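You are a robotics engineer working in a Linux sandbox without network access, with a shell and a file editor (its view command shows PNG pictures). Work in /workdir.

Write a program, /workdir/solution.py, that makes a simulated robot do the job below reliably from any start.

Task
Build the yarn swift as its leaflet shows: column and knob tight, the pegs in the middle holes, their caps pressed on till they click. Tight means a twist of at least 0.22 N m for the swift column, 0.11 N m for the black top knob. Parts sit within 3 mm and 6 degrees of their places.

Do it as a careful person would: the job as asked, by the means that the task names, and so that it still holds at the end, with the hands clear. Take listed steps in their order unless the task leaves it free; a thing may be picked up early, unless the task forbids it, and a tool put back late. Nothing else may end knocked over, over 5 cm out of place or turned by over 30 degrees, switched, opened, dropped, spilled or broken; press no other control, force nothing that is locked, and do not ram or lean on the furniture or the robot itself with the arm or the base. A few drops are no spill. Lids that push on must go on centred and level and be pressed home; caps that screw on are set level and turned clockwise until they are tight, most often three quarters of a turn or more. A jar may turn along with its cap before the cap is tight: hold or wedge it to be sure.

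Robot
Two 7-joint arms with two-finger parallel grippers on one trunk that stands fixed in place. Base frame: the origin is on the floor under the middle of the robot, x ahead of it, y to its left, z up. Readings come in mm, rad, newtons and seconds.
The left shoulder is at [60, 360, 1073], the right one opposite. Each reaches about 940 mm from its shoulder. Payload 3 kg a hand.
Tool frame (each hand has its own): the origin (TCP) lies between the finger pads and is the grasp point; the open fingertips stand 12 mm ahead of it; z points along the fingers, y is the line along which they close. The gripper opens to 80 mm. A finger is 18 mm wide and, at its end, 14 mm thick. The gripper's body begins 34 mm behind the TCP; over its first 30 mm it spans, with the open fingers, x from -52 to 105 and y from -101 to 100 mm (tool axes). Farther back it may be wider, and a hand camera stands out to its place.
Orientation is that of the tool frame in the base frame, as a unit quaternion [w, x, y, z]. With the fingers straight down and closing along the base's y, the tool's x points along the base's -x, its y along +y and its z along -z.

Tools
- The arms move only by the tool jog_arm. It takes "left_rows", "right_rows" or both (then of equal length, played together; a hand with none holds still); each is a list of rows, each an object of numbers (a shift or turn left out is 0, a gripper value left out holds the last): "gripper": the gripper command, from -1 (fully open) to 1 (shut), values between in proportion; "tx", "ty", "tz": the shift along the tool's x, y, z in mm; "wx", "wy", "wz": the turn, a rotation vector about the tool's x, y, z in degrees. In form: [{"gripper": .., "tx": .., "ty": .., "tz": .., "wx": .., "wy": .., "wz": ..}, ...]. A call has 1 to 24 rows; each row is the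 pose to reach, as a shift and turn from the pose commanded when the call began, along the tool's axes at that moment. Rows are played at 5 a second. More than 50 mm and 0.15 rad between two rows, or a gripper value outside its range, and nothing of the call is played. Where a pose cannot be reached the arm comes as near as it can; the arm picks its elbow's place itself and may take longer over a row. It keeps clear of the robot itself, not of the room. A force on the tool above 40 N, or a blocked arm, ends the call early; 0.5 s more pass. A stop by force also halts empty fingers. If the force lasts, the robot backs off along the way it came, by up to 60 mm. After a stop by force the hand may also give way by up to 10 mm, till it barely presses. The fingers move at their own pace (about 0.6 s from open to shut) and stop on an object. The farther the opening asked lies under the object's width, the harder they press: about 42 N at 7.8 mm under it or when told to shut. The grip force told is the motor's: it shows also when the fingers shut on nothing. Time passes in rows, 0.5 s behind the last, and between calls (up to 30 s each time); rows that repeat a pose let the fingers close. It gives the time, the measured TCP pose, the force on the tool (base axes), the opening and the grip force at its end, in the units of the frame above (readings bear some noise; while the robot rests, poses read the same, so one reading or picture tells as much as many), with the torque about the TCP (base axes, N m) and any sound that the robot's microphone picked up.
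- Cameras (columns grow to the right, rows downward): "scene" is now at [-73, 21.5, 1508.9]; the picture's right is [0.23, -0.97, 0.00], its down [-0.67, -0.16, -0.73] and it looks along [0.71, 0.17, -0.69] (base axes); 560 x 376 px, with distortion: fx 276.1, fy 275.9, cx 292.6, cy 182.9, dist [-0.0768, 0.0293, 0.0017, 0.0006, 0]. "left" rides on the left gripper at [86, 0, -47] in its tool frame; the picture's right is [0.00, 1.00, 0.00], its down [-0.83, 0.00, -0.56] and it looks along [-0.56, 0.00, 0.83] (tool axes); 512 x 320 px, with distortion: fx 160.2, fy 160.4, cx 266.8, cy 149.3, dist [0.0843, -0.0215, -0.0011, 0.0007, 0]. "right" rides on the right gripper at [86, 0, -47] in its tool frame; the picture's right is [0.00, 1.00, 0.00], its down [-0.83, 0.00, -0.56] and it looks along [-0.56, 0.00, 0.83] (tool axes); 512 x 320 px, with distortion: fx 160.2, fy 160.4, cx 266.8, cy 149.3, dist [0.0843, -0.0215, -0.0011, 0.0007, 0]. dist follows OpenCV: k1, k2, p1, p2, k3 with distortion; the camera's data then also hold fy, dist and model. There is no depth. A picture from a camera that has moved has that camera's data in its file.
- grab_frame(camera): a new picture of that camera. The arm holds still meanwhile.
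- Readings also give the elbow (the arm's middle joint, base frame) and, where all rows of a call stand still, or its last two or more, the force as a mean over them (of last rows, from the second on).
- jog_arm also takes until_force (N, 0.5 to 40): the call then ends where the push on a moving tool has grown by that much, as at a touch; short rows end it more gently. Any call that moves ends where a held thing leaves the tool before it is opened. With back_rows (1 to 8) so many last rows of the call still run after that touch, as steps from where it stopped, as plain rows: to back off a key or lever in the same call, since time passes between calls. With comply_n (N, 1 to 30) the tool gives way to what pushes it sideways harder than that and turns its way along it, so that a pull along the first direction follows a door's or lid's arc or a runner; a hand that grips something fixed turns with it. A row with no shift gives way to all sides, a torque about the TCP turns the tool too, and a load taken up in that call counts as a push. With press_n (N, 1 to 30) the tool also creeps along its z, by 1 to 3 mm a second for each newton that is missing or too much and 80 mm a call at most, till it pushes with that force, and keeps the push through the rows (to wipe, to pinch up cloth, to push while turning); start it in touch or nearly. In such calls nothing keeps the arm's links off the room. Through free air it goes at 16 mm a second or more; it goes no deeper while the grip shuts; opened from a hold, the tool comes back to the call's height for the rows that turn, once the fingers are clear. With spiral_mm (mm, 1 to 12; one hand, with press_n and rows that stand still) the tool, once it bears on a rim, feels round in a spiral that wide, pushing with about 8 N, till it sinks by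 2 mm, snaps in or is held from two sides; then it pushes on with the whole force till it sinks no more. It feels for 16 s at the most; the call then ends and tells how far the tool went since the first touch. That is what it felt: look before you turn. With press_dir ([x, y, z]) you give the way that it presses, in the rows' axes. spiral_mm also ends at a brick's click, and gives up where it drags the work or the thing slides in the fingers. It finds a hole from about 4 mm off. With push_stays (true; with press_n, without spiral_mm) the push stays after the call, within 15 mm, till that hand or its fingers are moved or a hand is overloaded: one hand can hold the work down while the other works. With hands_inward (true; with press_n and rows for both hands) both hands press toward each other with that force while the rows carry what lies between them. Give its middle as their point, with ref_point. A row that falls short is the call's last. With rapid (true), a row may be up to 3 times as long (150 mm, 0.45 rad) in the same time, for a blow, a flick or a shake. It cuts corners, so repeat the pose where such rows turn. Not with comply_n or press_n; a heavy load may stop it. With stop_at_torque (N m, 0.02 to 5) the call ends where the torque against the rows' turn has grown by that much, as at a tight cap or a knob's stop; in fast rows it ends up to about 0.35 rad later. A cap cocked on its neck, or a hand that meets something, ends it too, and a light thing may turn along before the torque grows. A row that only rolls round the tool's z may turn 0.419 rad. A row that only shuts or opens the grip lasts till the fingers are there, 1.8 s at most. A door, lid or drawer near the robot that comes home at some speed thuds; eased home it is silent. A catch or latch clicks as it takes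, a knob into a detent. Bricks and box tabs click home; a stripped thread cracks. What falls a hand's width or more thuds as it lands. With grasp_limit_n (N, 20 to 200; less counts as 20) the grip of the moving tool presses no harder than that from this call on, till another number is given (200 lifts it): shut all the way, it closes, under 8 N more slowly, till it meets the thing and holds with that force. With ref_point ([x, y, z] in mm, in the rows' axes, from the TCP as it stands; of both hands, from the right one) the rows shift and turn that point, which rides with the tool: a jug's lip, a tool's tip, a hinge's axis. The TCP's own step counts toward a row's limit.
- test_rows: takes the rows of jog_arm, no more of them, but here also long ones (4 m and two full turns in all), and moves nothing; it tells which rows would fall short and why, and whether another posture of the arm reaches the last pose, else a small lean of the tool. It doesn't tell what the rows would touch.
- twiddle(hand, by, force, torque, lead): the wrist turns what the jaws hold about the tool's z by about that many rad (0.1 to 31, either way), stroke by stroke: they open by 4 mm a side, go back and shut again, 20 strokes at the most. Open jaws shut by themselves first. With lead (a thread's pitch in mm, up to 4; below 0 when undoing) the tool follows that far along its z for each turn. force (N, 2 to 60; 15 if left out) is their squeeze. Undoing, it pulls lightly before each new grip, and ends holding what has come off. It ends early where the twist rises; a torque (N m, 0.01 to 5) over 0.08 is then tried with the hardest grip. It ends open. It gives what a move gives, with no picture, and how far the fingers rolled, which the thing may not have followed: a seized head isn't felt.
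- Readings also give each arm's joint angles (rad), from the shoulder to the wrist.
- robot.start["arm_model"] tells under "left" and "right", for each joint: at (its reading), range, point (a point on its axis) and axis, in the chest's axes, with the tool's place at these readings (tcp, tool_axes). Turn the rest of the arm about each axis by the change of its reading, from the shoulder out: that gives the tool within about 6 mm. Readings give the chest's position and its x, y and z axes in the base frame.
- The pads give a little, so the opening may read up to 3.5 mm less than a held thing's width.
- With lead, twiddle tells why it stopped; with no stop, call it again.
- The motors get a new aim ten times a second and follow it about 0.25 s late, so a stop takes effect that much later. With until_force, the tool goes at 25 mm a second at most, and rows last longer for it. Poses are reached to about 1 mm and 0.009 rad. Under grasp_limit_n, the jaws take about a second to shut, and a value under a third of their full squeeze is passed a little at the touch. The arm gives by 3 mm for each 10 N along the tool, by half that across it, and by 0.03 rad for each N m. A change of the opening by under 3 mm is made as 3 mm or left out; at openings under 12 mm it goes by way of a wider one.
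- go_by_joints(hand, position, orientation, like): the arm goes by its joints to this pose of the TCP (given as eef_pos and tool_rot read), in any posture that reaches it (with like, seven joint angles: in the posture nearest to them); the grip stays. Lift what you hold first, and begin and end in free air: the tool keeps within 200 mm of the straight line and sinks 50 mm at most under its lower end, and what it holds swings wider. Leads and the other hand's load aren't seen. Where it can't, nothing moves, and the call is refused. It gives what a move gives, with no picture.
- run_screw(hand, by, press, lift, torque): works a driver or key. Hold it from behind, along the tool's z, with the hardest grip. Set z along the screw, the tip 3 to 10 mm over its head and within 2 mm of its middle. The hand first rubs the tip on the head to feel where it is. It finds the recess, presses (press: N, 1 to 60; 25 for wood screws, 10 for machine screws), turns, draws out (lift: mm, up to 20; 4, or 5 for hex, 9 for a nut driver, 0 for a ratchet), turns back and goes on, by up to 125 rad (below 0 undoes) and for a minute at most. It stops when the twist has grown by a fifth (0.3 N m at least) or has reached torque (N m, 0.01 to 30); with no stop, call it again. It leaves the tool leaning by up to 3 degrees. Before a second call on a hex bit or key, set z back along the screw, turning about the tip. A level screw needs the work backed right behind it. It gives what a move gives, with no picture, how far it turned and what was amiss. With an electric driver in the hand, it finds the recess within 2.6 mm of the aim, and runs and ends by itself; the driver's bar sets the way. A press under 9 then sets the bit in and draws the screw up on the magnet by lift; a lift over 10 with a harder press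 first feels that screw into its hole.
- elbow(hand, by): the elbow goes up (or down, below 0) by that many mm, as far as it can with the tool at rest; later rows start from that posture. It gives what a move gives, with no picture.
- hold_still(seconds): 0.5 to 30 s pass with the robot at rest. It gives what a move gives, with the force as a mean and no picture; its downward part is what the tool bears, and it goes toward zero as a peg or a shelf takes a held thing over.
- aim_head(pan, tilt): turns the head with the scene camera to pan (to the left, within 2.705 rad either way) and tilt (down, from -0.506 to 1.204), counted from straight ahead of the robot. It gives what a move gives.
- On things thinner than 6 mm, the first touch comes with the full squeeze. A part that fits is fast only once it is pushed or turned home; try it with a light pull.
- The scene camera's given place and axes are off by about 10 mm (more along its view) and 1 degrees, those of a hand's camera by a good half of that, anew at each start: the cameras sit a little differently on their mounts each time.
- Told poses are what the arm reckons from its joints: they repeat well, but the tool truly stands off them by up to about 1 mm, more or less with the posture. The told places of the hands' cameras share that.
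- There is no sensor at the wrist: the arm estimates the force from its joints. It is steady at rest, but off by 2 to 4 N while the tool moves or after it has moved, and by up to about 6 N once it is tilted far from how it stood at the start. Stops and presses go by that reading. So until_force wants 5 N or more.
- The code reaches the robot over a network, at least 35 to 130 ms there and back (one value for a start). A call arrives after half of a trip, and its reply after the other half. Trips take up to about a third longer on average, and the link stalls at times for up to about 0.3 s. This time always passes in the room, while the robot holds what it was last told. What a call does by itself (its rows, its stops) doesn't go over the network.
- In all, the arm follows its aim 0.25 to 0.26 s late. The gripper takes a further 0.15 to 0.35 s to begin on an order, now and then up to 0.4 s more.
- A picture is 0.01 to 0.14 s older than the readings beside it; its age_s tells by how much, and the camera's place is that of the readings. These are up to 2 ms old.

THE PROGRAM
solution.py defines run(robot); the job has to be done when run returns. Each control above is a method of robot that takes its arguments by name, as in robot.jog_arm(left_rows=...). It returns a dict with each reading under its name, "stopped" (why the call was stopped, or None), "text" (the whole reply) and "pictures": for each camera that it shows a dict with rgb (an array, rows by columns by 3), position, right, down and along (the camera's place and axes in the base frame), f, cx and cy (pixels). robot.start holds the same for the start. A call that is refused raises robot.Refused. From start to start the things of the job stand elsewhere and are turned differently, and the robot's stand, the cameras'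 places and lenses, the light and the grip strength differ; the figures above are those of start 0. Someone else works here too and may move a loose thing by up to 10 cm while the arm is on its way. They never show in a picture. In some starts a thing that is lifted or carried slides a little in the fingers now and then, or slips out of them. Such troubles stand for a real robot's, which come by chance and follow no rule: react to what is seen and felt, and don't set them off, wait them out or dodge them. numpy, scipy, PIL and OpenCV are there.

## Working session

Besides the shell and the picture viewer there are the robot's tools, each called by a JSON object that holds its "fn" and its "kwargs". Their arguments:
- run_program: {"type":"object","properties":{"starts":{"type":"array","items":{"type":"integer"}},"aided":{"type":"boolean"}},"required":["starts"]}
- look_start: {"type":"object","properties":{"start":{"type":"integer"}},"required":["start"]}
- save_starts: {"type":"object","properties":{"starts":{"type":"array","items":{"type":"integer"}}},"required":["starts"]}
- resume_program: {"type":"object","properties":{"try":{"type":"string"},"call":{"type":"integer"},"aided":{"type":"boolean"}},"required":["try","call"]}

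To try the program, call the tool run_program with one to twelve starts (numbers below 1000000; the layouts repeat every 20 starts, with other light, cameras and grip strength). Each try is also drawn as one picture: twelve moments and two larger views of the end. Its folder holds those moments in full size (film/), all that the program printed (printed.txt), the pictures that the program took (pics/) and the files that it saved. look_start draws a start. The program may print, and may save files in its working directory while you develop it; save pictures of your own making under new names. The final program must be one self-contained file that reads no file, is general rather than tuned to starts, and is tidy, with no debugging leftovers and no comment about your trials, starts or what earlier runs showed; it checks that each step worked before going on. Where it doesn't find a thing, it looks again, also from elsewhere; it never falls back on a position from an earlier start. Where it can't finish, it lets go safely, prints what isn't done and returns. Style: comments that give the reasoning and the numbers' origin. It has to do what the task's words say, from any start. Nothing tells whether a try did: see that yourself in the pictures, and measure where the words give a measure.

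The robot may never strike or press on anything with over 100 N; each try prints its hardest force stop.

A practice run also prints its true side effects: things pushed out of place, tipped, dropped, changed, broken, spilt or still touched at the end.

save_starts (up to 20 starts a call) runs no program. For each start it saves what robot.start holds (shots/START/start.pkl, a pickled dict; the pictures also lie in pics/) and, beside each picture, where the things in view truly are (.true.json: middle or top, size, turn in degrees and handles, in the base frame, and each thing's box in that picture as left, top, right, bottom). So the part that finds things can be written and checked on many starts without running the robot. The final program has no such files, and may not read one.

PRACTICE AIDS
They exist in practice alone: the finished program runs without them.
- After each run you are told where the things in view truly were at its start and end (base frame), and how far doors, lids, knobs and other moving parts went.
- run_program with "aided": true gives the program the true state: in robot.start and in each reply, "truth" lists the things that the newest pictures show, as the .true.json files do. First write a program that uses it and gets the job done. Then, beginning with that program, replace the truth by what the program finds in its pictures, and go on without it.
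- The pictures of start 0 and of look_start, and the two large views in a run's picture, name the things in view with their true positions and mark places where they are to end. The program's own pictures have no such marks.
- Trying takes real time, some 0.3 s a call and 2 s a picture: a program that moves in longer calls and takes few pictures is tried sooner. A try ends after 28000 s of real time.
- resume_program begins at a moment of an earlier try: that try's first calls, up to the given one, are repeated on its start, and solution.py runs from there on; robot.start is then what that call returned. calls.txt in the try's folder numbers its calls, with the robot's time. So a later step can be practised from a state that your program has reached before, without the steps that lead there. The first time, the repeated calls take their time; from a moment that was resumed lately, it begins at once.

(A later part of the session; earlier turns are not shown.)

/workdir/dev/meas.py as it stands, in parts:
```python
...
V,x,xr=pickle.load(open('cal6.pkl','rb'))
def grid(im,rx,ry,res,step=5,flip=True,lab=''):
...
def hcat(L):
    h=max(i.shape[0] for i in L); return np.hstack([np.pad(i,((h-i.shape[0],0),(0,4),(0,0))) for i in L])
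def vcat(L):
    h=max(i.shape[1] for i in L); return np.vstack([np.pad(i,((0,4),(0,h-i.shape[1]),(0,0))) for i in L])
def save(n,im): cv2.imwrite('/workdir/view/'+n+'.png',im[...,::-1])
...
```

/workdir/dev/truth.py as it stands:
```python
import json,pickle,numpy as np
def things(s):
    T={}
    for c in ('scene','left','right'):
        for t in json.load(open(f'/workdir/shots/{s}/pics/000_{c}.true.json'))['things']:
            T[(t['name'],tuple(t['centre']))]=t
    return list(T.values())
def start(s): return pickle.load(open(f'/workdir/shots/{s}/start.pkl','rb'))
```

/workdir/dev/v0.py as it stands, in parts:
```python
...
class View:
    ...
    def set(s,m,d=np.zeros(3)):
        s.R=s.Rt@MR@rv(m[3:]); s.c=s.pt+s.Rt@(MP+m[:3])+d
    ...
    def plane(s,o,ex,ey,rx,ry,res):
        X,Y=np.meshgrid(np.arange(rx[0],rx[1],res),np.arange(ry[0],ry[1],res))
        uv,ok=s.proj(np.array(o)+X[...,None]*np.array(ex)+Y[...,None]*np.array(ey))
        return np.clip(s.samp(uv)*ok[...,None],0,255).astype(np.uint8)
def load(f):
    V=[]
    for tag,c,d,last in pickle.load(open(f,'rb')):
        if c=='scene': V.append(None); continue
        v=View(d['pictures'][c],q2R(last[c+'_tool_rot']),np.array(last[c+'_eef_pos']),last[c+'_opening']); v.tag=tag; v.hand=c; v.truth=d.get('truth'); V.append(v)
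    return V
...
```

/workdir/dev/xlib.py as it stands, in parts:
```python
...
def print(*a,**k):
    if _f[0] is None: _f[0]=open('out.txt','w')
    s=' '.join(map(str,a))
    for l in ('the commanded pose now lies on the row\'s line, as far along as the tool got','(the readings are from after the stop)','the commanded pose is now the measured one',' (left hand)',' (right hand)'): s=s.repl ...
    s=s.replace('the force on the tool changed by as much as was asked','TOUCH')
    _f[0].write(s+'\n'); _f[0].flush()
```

View /workdir/view/a.png

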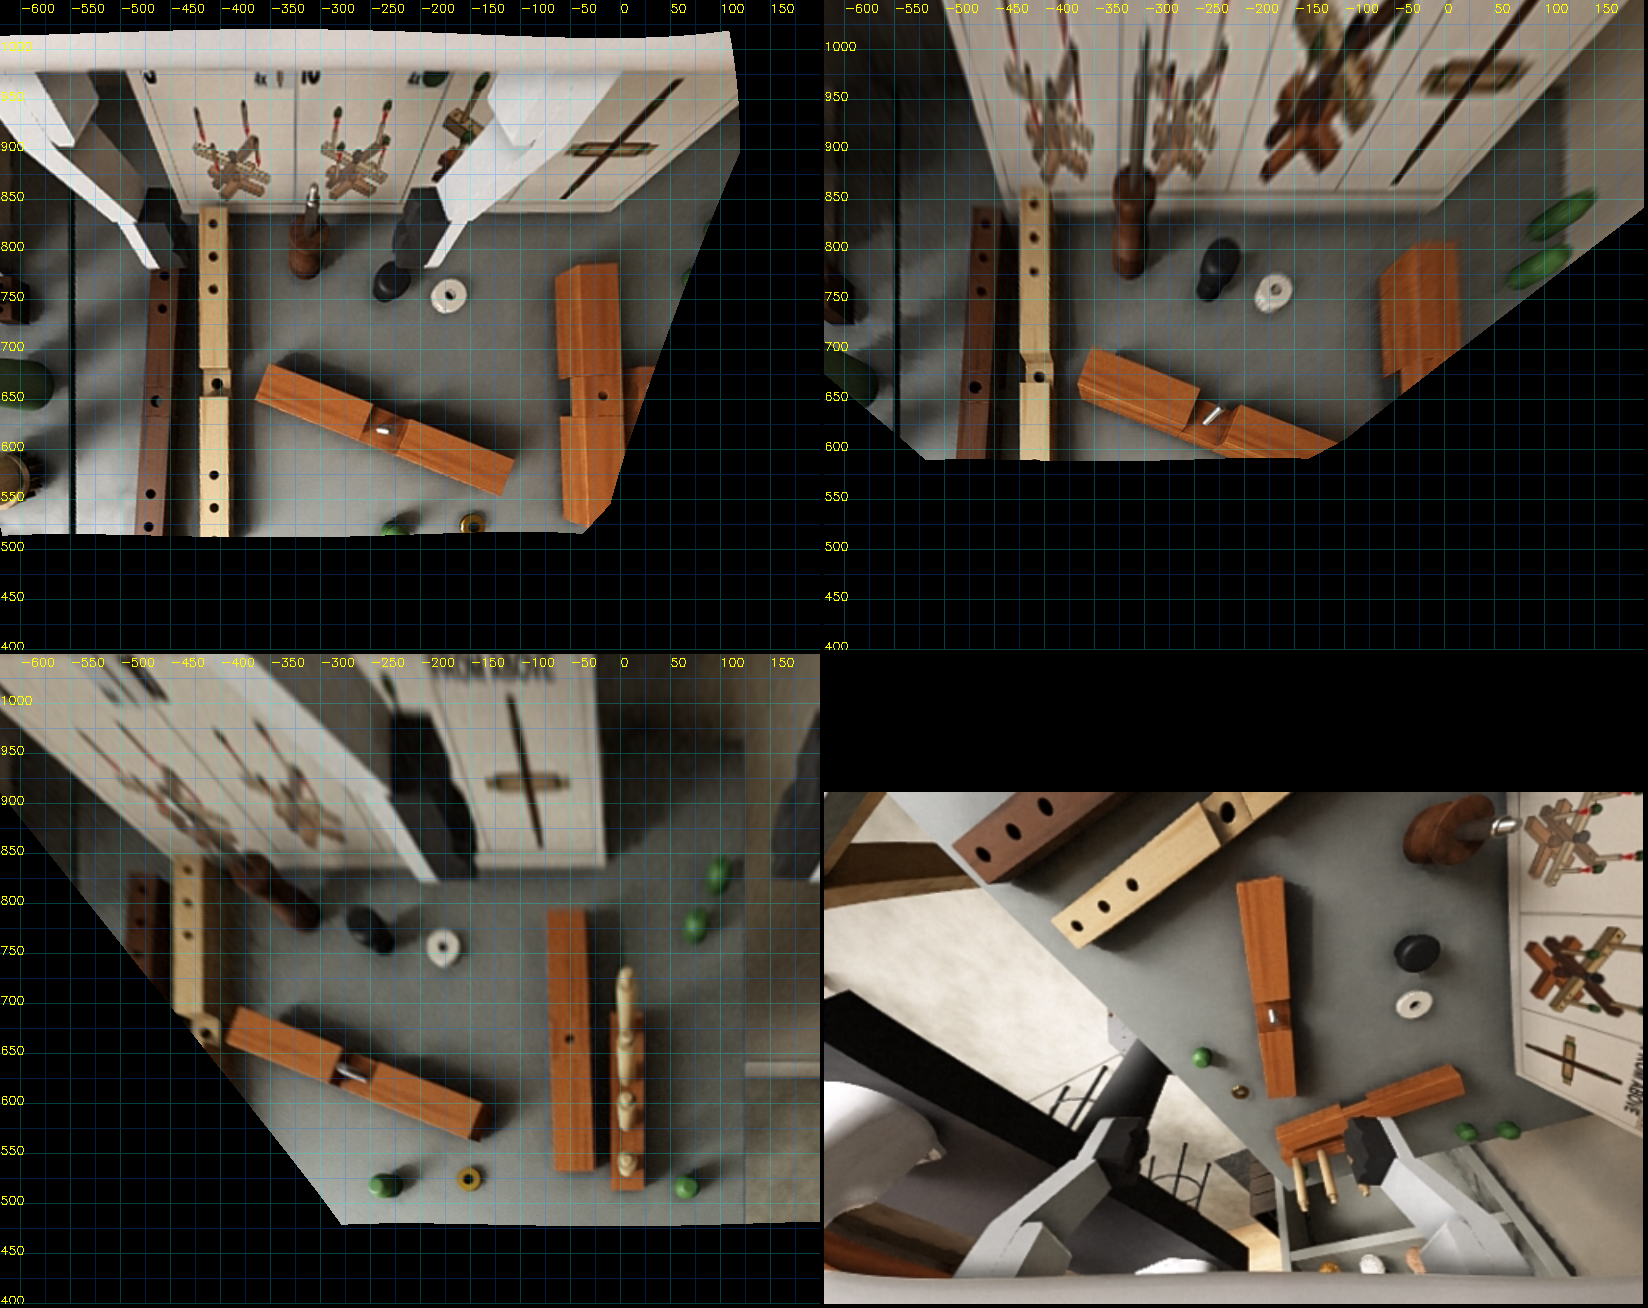

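```bash
cd /workdir/dev; cat > m3.py <<'E'
from meas import *
from truth import *
W=load('../runs/005_start6/log.pkl')
for v in W:
    if v: v.set(x[:6] if v.hand=='left' else xr[:6])
d=start(6); S={}
for h,m in(('left',x),('right',xr)):
    S[h]=View(d['pictures'][h],q2R(d[h+'_tool_rot']),np.array(d[h+'_eef_pos'])); S[h].set(m[:6])
ry=(420,1070)
ims=[grid(v.plane([0,0,745.4],[0,-1,0],[1,0,0],(-620,200),ry,1.),(-620,200),ry,1.,step=25) for v in(W[-1],S['right'])]
ims+=[grid(v.plane([0,15,745.4],[1,0,0],[0,0,1],(700,1100),(-50,400),.8),(700,1100),(-50,400),.8,step=25) for v in(S['right'],W[3])]
save('a',vcat([hcat(ims[:2]),hcat(ims[2:])]))
E
python3 m3.py
```

```text
(no output)
```

View /workdir/view/a.png

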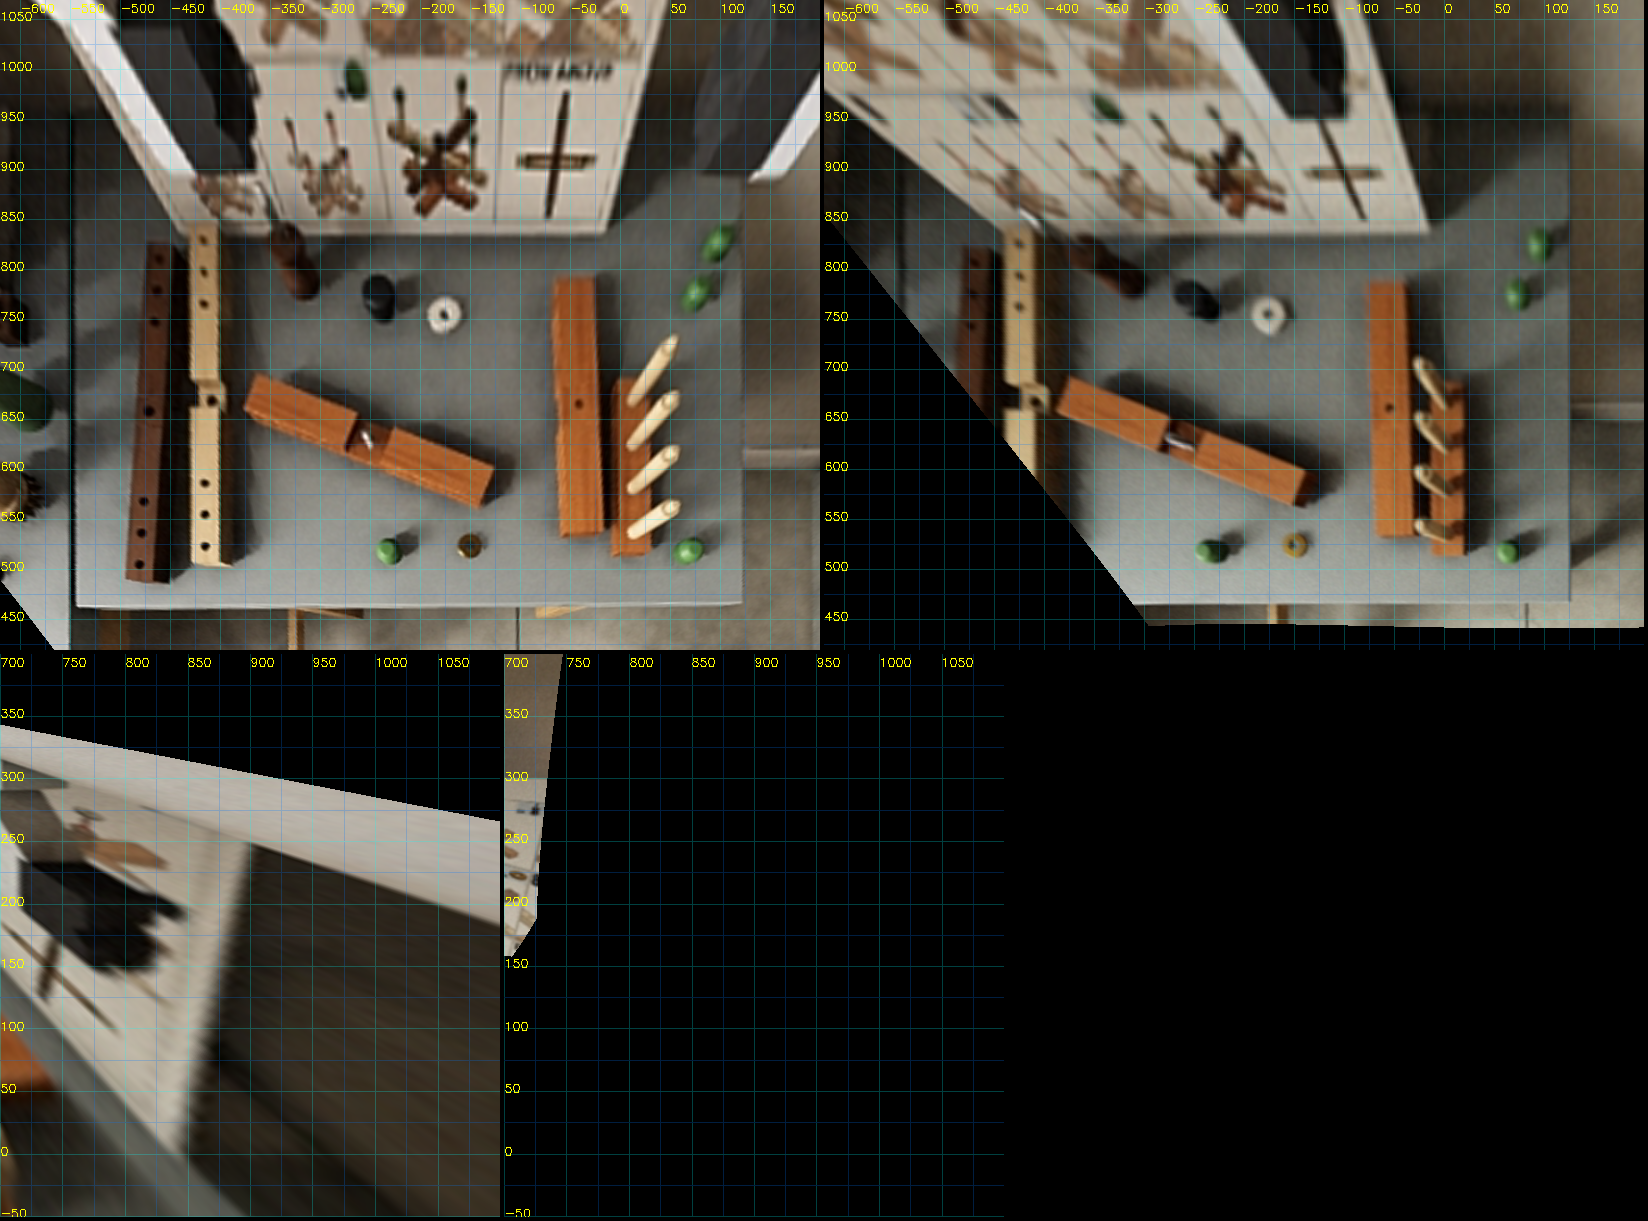

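```bash
cd /workdir
cat > src/a_head.py <<'E'
"""Builds the yarn swift in the order of its leaflet.

Lengths are in mm and angles in rad.  A pose is a 4x4 matrix in the robot's base frame.
"""
import itertools
import math

import cv2
import numpy as np
from scipy.spatial.transform import Rotation

HANDS = ("left", "right")
UP = np.array([0.0, 0.0, 1.0])
DEG = math.pi / 180

# The bench, measured in rectified pictures.  Its frame has the origin at the front right
# corner of the top, x toward the wall and y to the left.
TABLE_Z = 745.0
TABLE_DEPTH, TABLE_WIDTH = 500.0, 670.0
LEAFLET_X, LEAFLET_Y, LEAFLET_LEAN, LEAFLET_LENGTH = 371.0, (139.0, 561.0), 14 * DEG, 308.0


class Trouble(Exception):
    """A step did not work out; the message says what was seen or felt."""


# ---------------------------------------------------------------------------- geometry

def unit(v):
    return v / (np.linalg.norm(v, axis=-1, keepdims=True) + 1e-12)


def heading(angle):
    return np.array([math.cos(angle), math.sin(angle), 0.0])


def wrap(angle, period=2 * math.pi):
    return (angle + period / 2) % period - period / 2


def rot(vector):
    """Rotation matrix of a rotation vector."""
    return cv2.Rodrigues(np.asarray(vector, float))[0]


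def rotvec(matrix):
    return Rotation.from_matrix(matrix[:3, :3]).as_rotvec()


def pose(position=(0, 0, 0), rotation=None):
    m = np.eye(4)
    m[:3, 3] = position
    if rotation is not None:
        m[:3, :3] = rotation
    return m


def flat(x, y, yaw=0.0, z=TABLE_Z):
    """Pose of something that stands upright."""
    return pose((x, y, z), rot(UP * yaw))


def inv(m):
    return pose(-m[:3, :3].T @ m[:3, 3], m[:3, :3].T)


def apply(m, points):
    return np.asarray(points, float) @ m[:3, :3].T + m[:3, 3]


def shifted(m, shift):
    return pose(m[:3, 3] + shift, m[:3, :3])


def raised(m, height):
    return shifted(m, UP * height)


def yaw_of(m):
    return math.atan2(m[1, 0], m[0, 0])


def tilt_of(m):
    return math.acos(np.clip(m[2, 2], -1, 1))


def apart(a, b):
    """Level distance between two poses."""
    return float(np.linalg.norm(a[:2, 3] - b[:2, 3]))
E
cat > src/c_view.py <<'E'


# ---------------------------------------------------------------------------- pictures

# Nominal seat of a hand's camera in the tool frame (columns: right, down, along).
_S, _C = math.sin(34.2 * DEG), math.cos(34.2 * DEG)
NOMINAL_MOUNT = pose((85.9, 0, -47.5), np.array([[0, 1, 0], [-_C, 0, -_S], [-_S, 0, _C]]).T)


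def segments_hit_box(start, ends, low, high):
    """Which segments from one start to many ends pass through an axis-aligned box."""
    step = ends - start
    step = np.where(np.abs(step) < 1e-9, 1e-9, step)
    a, b = (np.asarray(low) - start) / step, (np.asarray(high) - start) / step
    enter, leave = np.minimum(a, b).max(-1), np.maximum(a, b).min(-1)
    return (enter < leave) & (enter < 1) & (leave > 0)


class View:
    """One picture and where it was taken from.  A hand's camera is placed by the tool's pose
    and the hand's calibrated mount, so a better mount corrects older pictures too."""

    def __init__(self, picture, hand=None):
        self.rgb = picture["rgb"].astype(np.float32)
        self.lens = (picture["f"], picture.get("fy", picture["f"]), picture["cx"], picture["cy"])
        self.dist = tuple(picture.get("dist", (0, 0, 0, 0, 0)))
        self.told = pose(picture["position"],
                         np.array([picture[k] for k in ("right", "down", "along")]).T)
        self.hand = hand
        if hand is not None:
            self.tool, self.opening = hand.pose.copy(), hand.opening
        self.white = None

    @property
    def camera(self):
        return self.told if self.hand is None else self.tool @ self.hand.mount

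    def pixels(self, q):
        """Pixels of points given in the camera's frame, and which lie in the picture."""
        fx, fy, cx, cy = self.lens
        k1, k2, p1, p2, k3 = self.dist
        depth = np.maximum(q[..., 2], 1.0)
        x, y = q[..., 0] / depth, q[..., 1] / depth
        r2 = x * x + y * y
        # The lens model folds back beyond about 60 degrees off the axis.
        inside = (q[..., 2] > 10) & (r2 < 2.9)
        r2 = np.minimum(r2, 4)
        bend = 1 + r2 * (k1 + r2 * (k2 + r2 * k3))
        u = (x * bend + 2 * p1 * x * y + p2 * (r2 + 2 * x * x)) * fx + cx
        v = (y * bend + p1 * (r2 + 2 * y * y) + 2 * p2 * x * y) * fy + cy
        rows, columns = self.rgb.shape[:2]
        inside &= (u > 2) & (v > 2) & (u < columns - 3) & (v < rows - 3)
        return np.stack([u, v], -1), inside

    def project(self, points):
        return self.pixels(apply(inv(self.camera), points))

    def sample(self, uv, image=None):
        uv = np.clip(uv, -9, 2000).astype(np.float32)
        return cv2.remap(self.rgb if image is None else image, uv[..., 0], uv[..., 1],
                         cv2.INTER_LINEAR, borderMode=cv2.BORDER_REPLICATE)

    def behind_hand(self, points):
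        """Which points the camera's own fingers or palm hide."""
        hidden = np.zeros(points.shape[:-1], bool)
        if self.hand is None:
            return hidden
        eye, ends, half = self.hand.mount[:3, 3], apply(inv(self.tool), points), self.opening / 2
        ends = ends * [1, 1, 1]
        for side in (1, -1):
            mirror = np.array([1, side, 1])
            for low, high in (((-10.5, half - 0.5, -9), (10.5, half + 17, 13.5)),
                              ((-12, half + 2, -22), (12, half + 25, -5)),
                              ((-13, half - 2, -40), (13, half + 29, -20))):
                hidden |= segments_hit_box(eye * mirror, ends * mirror, low, high)
        return hidden | segments_hit_box(eye, ends, (-35, -105, -100), (35, 105, -32))

    def rectify(self, points, image=None):
        """The picture resampled at a grid of points, and where that is valid."""
        uv, inside = self.project(points)
        return self.sample(uv, image), inside & ~self.behind_hand(points)


def plane_grid(frame, x_range, y_range, step, height=0.0):
    """Points on a level plane of a frame; rows follow its x and columns its y."""
    x, y = np.meshgrid(np.arange(*x_range, step), np.arange(*y_range, step), indexing="ij")
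    return apply(frame, np.stack([x, y, np.full_like(x, height, float)], -1))
E
cat > src/e_table.py <<'E'


# ---------------------------------------------------------------------------- finding the bench

def bench_candidates(views, count=3):
    """Likeliest poses of the bench, with their scores.  The pictures are flattened onto the
    top's plane, where its front and side edges and the leaflet's foot form a known figure."""
    step, half = 5.0, 900.0
    centre = np.array([700.0, 100.0])
    grid = plane_grid(flat(*centre), (-half, half), (-half, half), step)
    size = grid.shape[0]
    fields, cover = np.zeros((size, size, 5), np.float32), np.zeros((size, size), np.float32)
    for view in views:
        image, valid = view.rectify(grid, cv2.GaussianBlur(np.log(view.rgb + 12), (0, 0), 0.7))
        valid = cv2.erode(valid.astype(np.uint8), np.ones((3, 3))).astype(np.float32)
        gx, gy = (cv2.Sobel(image, cv2.CV_32F, *d).mean(-1) / 8 for d in ((0, 1), (1, 0)))
        # Faint and strong edges count nearly alike: the light varies a great deal.
        power = gx * gx + gy * gy + 0.025 ** 2
        grey = np.exp(-(np.ptp(image, axis=-1) / 0.35) ** 2) * 0.025 ** 2 / power
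        layers = [(gx * gx - gy * gy) / power, 2 * gx * gy / power,
                  gx / np.sqrt(power + 0.06 ** 2), gy / np.sqrt(power + 0.06 ** 2), grey]
        fields += np.stack(layers, -1) * valid[..., None]
        cover += valid
    fields /= np.maximum(cover, 1.5)[..., None]

    def mean_over(image, x_range, y_range):
        """For each place of the bench's corner, the mean over a box of the bench's frame."""
        (x0, x1), (y0, y1) = ([int(round(v / step)) for v in r] for r in (x_range, y_range))
        mean = cv2.blur(image, (y1 - y0 + 1, x1 - x0 + 1), anchor=(0, 0),
                        borderType=cv2.BORDER_CONSTANT)
        return np.roll(mean, (-x0, -y0), (0, 1))

    found = []
    for yaw in np.arange(-70, 70.1, 1.5) * DEG:
        c, s = math.cos(yaw), math.sin(yaw)
        middle = size / 2
        warp = np.array([[c, s, middle * (1 - c - s)], [-s, c, middle * (1 - c + s)]])
        f = [cv2.warpAffine(fields[..., k], warp, (size, size), flags=cv2.WARP_INVERSE_MAP
                            | cv2.INTER_LINEAR) for k in range(5)]
        across = f[0] * math.cos(2 * yaw) + f[1] * math.sin(2 * yaw)
        front, side = (cv2.blur(m, (3, 3)) for m in (across, -across))
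        foot = cv2.blur(f[2] * c + f[3] * s, (3, 3))
        score = (mean_over(front, (0, 0), (0, TABLE_WIDTH))
                 + 2 * mean_over(foot, (LEAFLET_X, LEAFLET_X), LEAFLET_Y)
                 + mean_over(side, (0, 450), (0, 0))
                 + mean_over(side, (0, 450), (TABLE_WIDTH, TABLE_WIDTH))
                 + mean_over(f[4], (10, LEAFLET_X - 10), (10, TABLE_WIDTH - 10)))
        score = score[:-int(TABLE_DEPTH / step), :-int(TABLE_WIDTH / step)]
        i, j = np.unravel_index(score.argmax(), score.shape)
        corner = centre + rot(UP * yaw)[:2, :2] @ (np.array([i, j]) * step - half)
        found.append((float(score[i, j]), flat(*corner, yaw)))
    best = []
    for score, frame in sorted(found, key=lambda item: -item[0]):
        if all(apart(frame, other) > 90 for _, other in best):
            best.append((score, frame))
    return best[:count]
E
cat > dev/build.sh <<'E'
cd /workdir; cat src/*.py > dev/sol.py
E
sh dev/build.sh; cat > dev/t_table.py <<'E'
import sys,time
from truth import *
from sol import *
class H:
    def __init__(s,d,h):
        q=d[h+'_tool_rot']; s.pose=pose(d[h+'_eef_pos'],Rotation.from_quat([*q[1:],q[0]]).as_matrix()); s.opening=d[h+'_opening']; s.mount=NOMINAL_MOUNT.copy(); s.name=h
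def startviews(s):
    d=start(s); return [View(d['pictures']['scene'])]+[View(d['pictures'][h],H(d,h)) for h in HANDS]
if __name__=='__main__':
  for s in range(int(sys.argv[1]),int(sys.argv[2])):
    t=time.time(); c=bench_candidates(startviews(s))
    print(s,' | '.join('%.2f (%.0f,%.0f,%.1f)'%(k,*f[:2,3],yaw_of(f)/DEG) for k,f in c),'%.1fs'%(time.time()-t))
E
cd dev; python3 t_table.py 0 20
```

```text
0 3.03 (567,-126,0.5) | 1.72 (627,-208,8.0) | 1.54 (474,-135,-11.5) 3.2s
1 2.75 (517,-172,0.5) | 1.57 (749,-738,9.5) | 1.45 (494,-56,-5.5) 2.7s
2 2.23 (525,-172,-1.0) | 1.48 (602,-242,8.0) | 1.47 (816,323,-68.5) 2.7s
3 2.66 (502,-177,0.5) | 1.37 (401,-242,-11.5) | 1.30 (754,-391,38.0) 2.7s
4 3.00 (210,-106,-44.5) | 1.95 (839,-408,45.5) | 1.68 (613,-197,42.5) 2.7s
5 1.96 (434,243,0.5) | 1.93 (525,-326,2.0) | 1.56 (584,248,9.5) 2.7s
6 2.72 (467,-132,0.5) | 1.45 (170,9,-23.5) | 1.27 (234,-60,-11.5) 2.4s
7 2.84 (461,-121,-1.0) | 1.76 (429,-261,-5.5) | 1.42 (529,-192,8.0) 2.0s
8 2.02 (928,-359,47.0) | 1.99 (319,-9,-44.5) | 1.64 (1053,-249,57.5) 2.0s
9 2.88 (513,-277,0.5) | 1.26 (201,220,-56.5) | 1.25 (411,280,9.5) 2.1s
10 2.67 (518,-222,0.5) | 1.69 (487,-75,-5.5) | 1.58 (552,-385,5.0) 2.1s
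11 2.37 (358,-34,-44.5) | 1.77 (723,-184,42.5) | 1.60 (1095,202,45.5) 2.4s
12 2.61 (503,-317,-1.0) | 1.74 (543,-511,5.0) | 1.38 (234,369,-7.0) 2.4s
13 2.72 (518,-267,0.5) | 1.67 (556,-440,5.0) | 1.29 (1053,327,11.0) 2.3s
14 2.50 (502,-177,0.5) | 1.40 (359,-571,-22.0) | 1.35 (600,-302,11.0) 2.2s
15 2.29 (508,-277,0.5) | 1.63 (537,-502,5.0) | 1.62 (565,-393,6.5) 2.1s
16 3.24 (503,-272,-1.0) | 1.82 (477,-160,-7.0) | 1.80 (562,-454,6.5) 2.1s
17 2.66 (515,-182,-1.0) | 1.62 (576,-266,6.5) | 1.39 (551,410,-23.5) 2.2s
18 2.70 (523,-222,0.5) | 1.26 (682,-382,11.0) | 1.25 (219,-264,9.5) 2.0s
19 3.21 (406,-125,-1.0) | 1.78 (451,-323,5.0) | 1.66 (1096,-632,8.0) 2.6s
```

{"fn": "save_starts", "kwargs": {"starts": [20,21,22,23,24,25,26,27,28,29,30,31,32,33,34,35,36,37,38,39]}}

```text
shots/20: start.pkl, pics/000_scene.true.json, pics/000_right.true.json, pics/000_left.true.json
shots/21: start.pkl, pics/000_scene.true.json, pics/000_right.true.json, pics/000_left.true.json
shots/22: start.pkl, pics/000_scene.true.json, pics/000_right.true.json, pics/000_left.true.json
shots/23: start.pkl, pics/000_scene.true.json, pics/000_right.true.json, pics/000_left.true.json
shots/24: start.pkl, pics/000_scene.true.json, pics/000_right.true.json, pics/000_left.true.json
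shots/25: start.pkl, pics/000_scene.true.json, pics/000_right.true.json, pics/000_left.true.json
shots/26: start.pkl, pics/000_scene.true.json, pics/000_right.true.json, pics/000_left.true.json
shots/27: start.pkl, pics/000_scene.true.json, pics/000_right.true.json, pics/000_left.true.json
shots/28: start.pkl, pics/000_scene.true.json, pics/000_right.true.json, pics/000_left.true.json
shots/29: start.pkl, pics/000_scene.true.json, pics/000_right.true.json, pics/000_left.true.json
shots/30: start.pkl, pics/000_scene.true.json, pics/000_right.true.json, pics/000_left.true.json
shots/31: start.pkl, pics/000_scene.true.json, pics/000_right.true.json, pics/000_left.true.json
shots/32: start.pkl, pics/000_scene.true.json, pics/000_right.true.json, pics/000_left.true.json
shots/33: start.pkl, pics/000_scene.true.json, pics/000_right.true.json, pics/000_left.true.json
shots/34: start.pkl, pics/000_scene.true.json, pics/000_right.true.json, pics/000_left.true.json
shots/35: start.pkl, pics/000_scene.true.json, pics/000_right.true.json, pics/000_left.true.json
shots/36: start.pkl, pics/000_scene.true.json, pics/000_right.true.json, pics/000_left.true.json
shots/37: start.pkl, pics/000_scene.true.json, pics/000_right.true.json, pics/000_left.true.json
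shots/38: start.pkl, pics/000_scene.true.json, pics/000_right.true.json, pics/000_left.true.json
shots/39: start.pkl, pics/000_scene.true.json, pics/000_right.true.json, pics/000_left.true.json
```

```bash
cd /workdir && ls && wc -l src/* dev/* && cat src/a_head.py src/c_view.py
```

```text
dev
pics
runs
shots
solution.py
src
start0
view
      89 src/a_head.py
      87 src/c_view.py
      56 src/e_table.py
       0 dev/__pycache__
       1 dev/build.sh
      42 dev/cal0.py
  131331 dev/cal6.pkl
       9 dev/lay.py
       7 dev/logv.py
       6 dev/m2.py
      12 dev/m3.py
      29 dev/meas.py
      18 dev/mont.py
       1 dev/o.sh
      18 dev/reach.py
     232 dev/sol.py
      12 dev/t_table.py
       8 dev/truth.py
      60 dev/v0.py
      82 dev/xlib.py
  132100 totalwc: dev/__pycache__: Is a directory
```

```bash
cd /workdir && cat src/e_table.py dev/xlib.py dev/t_table.py dev/truth.py dev/build.sh
```

```text
# ---------------------------------------------------------------------------- finding the bench

def bench_candidates(views, count=3):
    """Likeliest poses of the bench, with their scores.  The pictures are flattened onto the
    top's plane, where its front and side edges and the leaflet's foot form a known figure."""
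    step, half = 5.0, 900.0
    centre = np.array([700.0, 100.0])
    grid = plane_grid(flat(*centre), (-half, half), (-half, half), step)
    size = grid.shape[0]
    fields, cover = np.zeros((size, size, 5), np.float32), np.zeros((size, size), np.float32)
    for view in views:
        image, valid = view.rectify(grid, cv2.GaussianBlur(np.log(view.rgb + 12), (0, 0), 0.7))
        valid = cv2.erode(valid.astype(np.uint8), np.ones((3, 3))).astype(np.float32)
        gx, gy = (cv2.Sobel(image, cv2.CV_32F, *d).mean(-1) / 8 for d in ((0, 1), (1, 0)))
        # Faint and strong edges count nearly alike: the light varies a great deal.
        power = gx * gx + gy * gy + 0.025 ** 2
        grey = np.exp(-(np.ptp(image, axis=-1) / 0.35) ** 2) * 0.025 ** 2 / power
        layers = [(gx * gx - gy * gy) / power, 2 * gx * gy / power,
                  gx / np.sqrt(power + 0.06 ** 2), gy / np.sqrt(power + 0.06 ** 2), grey]
        fields += np.stack(layers, -1) * valid[..., None]
        cover += valid
    fields /= np.maximum(cover, 1.5)[..., None]

    def mean_over(image, x_range, y_range):
        """For each place of the bench's corner, the mean over a box of the bench's frame."""
        (x0, x1), (y0, y1) = ([int(round(v / step)) for v in r] for r in (x_range, y_range))
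        mean = cv2.blur(image, (y1 - y0 + 1, x1 - x0 + 1), anchor=(0, 0),
                        borderType=cv2.BORDER_CONSTANT)
        return np.roll(mean, (-x0, -y0), (0, 1))

    found = []
    for yaw in np.arange(-70, 70.1, 1.5) * DEG:
        c, s = math.cos(yaw), math.sin(yaw)
        middle = size / 2
        warp = np.array([[c, s, middle * (1 - c - s)], [-s, c, middle * (1 - c + s)]])
        f = [cv2.warpAffine(fields[..., k], warp, (size, size), flags=cv2.WARP_INVERSE_MAP
                            | cv2.INTER_LINEAR) for k in range(5)]
        across = f[0] * math.cos(2 * yaw) + f[1] * math.sin(2 * yaw)
        front, side = (cv2.blur(m, (3, 3)) for m in (across, -across))
        foot = cv2.blur(f[2] * c + f[3] * s, (3, 3))
        score = (mean_over(front, (0, 0), (0, TABLE_WIDTH))
                 + 2 * mean_over(foot, (LEAFLET_X, LEAFLET_X), LEAFLET_Y)
                 + mean_over(side, (0, 450), (0, 0))
                 + mean_over(side, (0, 450), (TABLE_WIDTH, TABLE_WIDTH))
                 + mean_over(f[4], (10, LEAFLET_X - 10), (10, TABLE_WIDTH - 10)))
        score = score[:-int(TABLE_DEPTH / step), :-int(TABLE_WIDTH / step)]
        i, j = np.unravel_index(score.argmax(), score.shape)
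        corner = centre + rot(UP * yaw)[:2, :2] @ (np.array([i, j]) * step - half)
        found.append((float(score[i, j]), flat(*corner, yaw)))
    best = []
    for score, frame in sorted(found, key=lambda item: -item[0]):
        if all(apart(frame, other) > 90 for _, other in best):
            best.append((score, frame))
    return best[:count]
import numpy as np, pickle, os
from scipy.spatial.transform import Rotation as Rot
def q2R(q): return Rot.from_quat([q[1],q[2],q[3],q[0]]).as_matrix()
def R2q(R):
    q=Rot.from_matrix(R).as_quat(); return [float(q[3]),float(q[0]),float(q[1]),float(q[2])]
def Rz(a): return Rot.from_euler('z',a,degrees=True).as_matrix()
DOWN=np.diag([-1.,1,-1])
def ori(yaw=0,tilt=0,az=0):
    ax=np.array([np.sin(np.radians(az)),-np.cos(np.radians(az)),0])
    return Rot.from_rotvec(ax*np.radians(tilt)).as_matrix()@Rz(yaw)@DOWN
class X:
    def __init__(s,robot):
        s.r=robot; s.last=robot.start; s.log=[]
    def up(s,d):
        if 'left_eef_pos' in d: s.last=d
        return d
    def pose(s,h): return np.array(s.last[h+'_eef_pos'],float),q2R(s.last[h+'_tool_rot'])
    def move(s,h,p,R=None,g=None,step=45,**kw):
        for _ in range(4):
            p0,R0=s.pose(h)
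            if R is None: R=R0
            t=R0.T@(np.array(p,float)-p0); w=Rot.from_matrix(R0.T@R).as_rotvec()
            n=int(max(np.ceil(np.linalg.norm(t)/step),np.ceil(np.linalg.norm(w)/0.14),1))
            rows=[]
            for i in range(1,min(n,24)+1):
                f=i/n; r=dict(zip(('tx','ty','tz','wx','wy','wz'),map(float,[*(t*f),*np.degrees(w*f)])))
                if g is not None: r['gripper']=g
                rows.append(r)
            d=s.up(s.r.jog_arm(**{h+'_rows':rows},**kw))
            if n<=24 or d['stopped']: break
        return d
    def grip(s,h,g,**kw):
        return s.up(s.r.jog_arm(**{h+'_rows':[{'gripper':g}]},**kw))
    def pic(s,c,tag=''):
        d=s.r.grab_frame(camera=c)
        s.log.append((tag,c,{k:v for k,v in d.items()},{k:v for k,v in s.last.items() if k not in('pictures',)}))
        return d
    def save(s,n='log.pkl'): pickle.dump(s.log,open(n,'wb'))
SH={'left':np.array([60,360,1073.]),'right':np.array([60,-360,1073.])}
def split(R):
    z=R[:,2]; ax=np.cross([0,0,-1.],z); n=np.linalg.norm(ax); tau=ax/n*np.arctan2(n,-z[2]) if n>1e-9 else np.zeros(3)
    M=Rot.from_rotvec(-tau).as_matrix()@R
    return np.degrees(np.arctan2(-M[1,0],-M[0,0])),tau
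def wind(h,p,yaw):
    az=np.degrees(np.arctan2(p[1]-SH[h][1],p[0]-60)); mid=az+(-45 if h=='left' else 45)
    return mid+(yaw-mid+180)%360-180
def go(s,h,p,R=None,g=None,step=45,hold=0,**kw):
    p0,R0=s.pose(h); R=R0 if R is None else R; p=np.array(p,float)
    y0,t0=split(R0); y1,t1=split(R); y0=wind(h,p0,y0); y1=wind(h,p,y1)
    n=int(max(np.ceil(np.linalg.norm(p-p0)/step),np.ceil((abs(np.radians(y1-y0))+np.linalg.norm(t1-t0))/0.14),1))
    W=[(p0+(p-p0)*f,Rot.from_rotvec(t0+(t1-t0)*f).as_matrix()@Rz(y0+(y1-y0)*f)@DOWN) for f in np.arange(1,n+1)/n]; W+=[W[-1]]*hold
    for k in range(0,len(W),20):
        rows=[]
        for q,Q in W[k:k+20]:
            r=dict(zip(('tx','ty','tz','wx','wy','wz'),map(float,[*(R0.T@(q-p0)),*np.degrees(Rot.from_matrix(R0.T@Q).as_rotvec())])))
            if g is not None: r['gripper']=g
            rows.append(r)
        d=s.up(s.r.jog_arm(**{h+'_rows':rows},**kw)); p0,R0=s.pose(h)
        if d['stopped']: break
    return d
X.go=go
def say(s,h,tag,d=None):
    d=d or s.last; p,R=s.pose(h); y,t=split(R)
    known=('time_s','chest','head','left_','right_')
    extra=[l for l in d['text'].split('\n') if not l.startswith(known) and 'joints allow' not in l]
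    print(f"[{s.r._n if hasattr(s.r,'_n') else ''}] {tag} t={d.get('time_s')} p={p} yaw={y:.2f} tau={np.degrees(t[:2]).round(2)} F={d.get(h+'_ft_force')} T={d.get(h+'_wrist_torque')} op={d.get(h+'_opening')} gf={d.get(h+'_grip_force')}",*extra)
X.say=say
def gw(w): return float(1-w/40)
def tru(s,h,*names):
    d=s.pic(h,names[0] if names else '')
    for t in d.get('truth',[]):
        if any(n in t['name'] for n in names): print('    T',t['name'],t['centre'],t['yaw'],t['tilt'],t['foot_top_z'],{k:v for k,v in t.items() if k not in('name','centre','yaw','tilt','foot_top_z','size','box')} or '')
    return d.get('truth')
X.tru=tru
import builtins,re
_f=[None]
def print(*a,**k):
    if _f[0] is None: _f[0]=open('out.txt','w')
    s=' '.join(map(str,a))
    for l in ('the commanded pose now lies on the row\'s line, as far along as the tool got','(the readings are from after the stop)','the commanded pose is now the measured one',' (left hand)',' (right hand)'): s=s.replace(l,'')
    s=s.replace('the force on the tool changed by as much as was asked','TOUCH')
    _f[0].write(s+'\n'); _f[0].flush()
import sys,time
from truth import *
from sol import *
class H:
    def __init__(s,d,h):
        q=d[h+'_tool_rot']; s.pose=pose(d[h+'_eef_pos'],Rotation.from_quat([*q[1:],q[0]]).as_matrix()); s.opening=d[h+'_opening']; s.mount=NOMINAL_MOUNT.copy(); s.name=h
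def startviews(s):
    d=start(s); return [View(d['pictures']['scene'])]+[View(d['pictures'][h],H(d,h)) for h in HANDS]
if __name__=='__main__':
  for s in range(int(sys.argv[1]),int(sys.argv[2])):
    t=time.time(); c=bench_candidates(startviews(s))
    print(s,' | '.join('%.2f (%.0f,%.0f,%.1f)'%(k,*f[:2,3],yaw_of(f)/DEG) for k,f in c),'%.1fs'%(time.time()-t))
import json,pickle,numpy as np
def things(s):
    T={}
    for c in ('scene','left','right'):
        for t in json.load(open(f'/workdir/shots/{s}/pics/000_{c}.true.json'))['things']:
            T[(t['name'],tuple(t['centre']))]=t
    return list(T.values())
def start(s): return pickle.load(open(f'/workdir/shots/{s}/start.pkl','rb'))
cd /workdir; cat src/*.py > dev/sol.py
```

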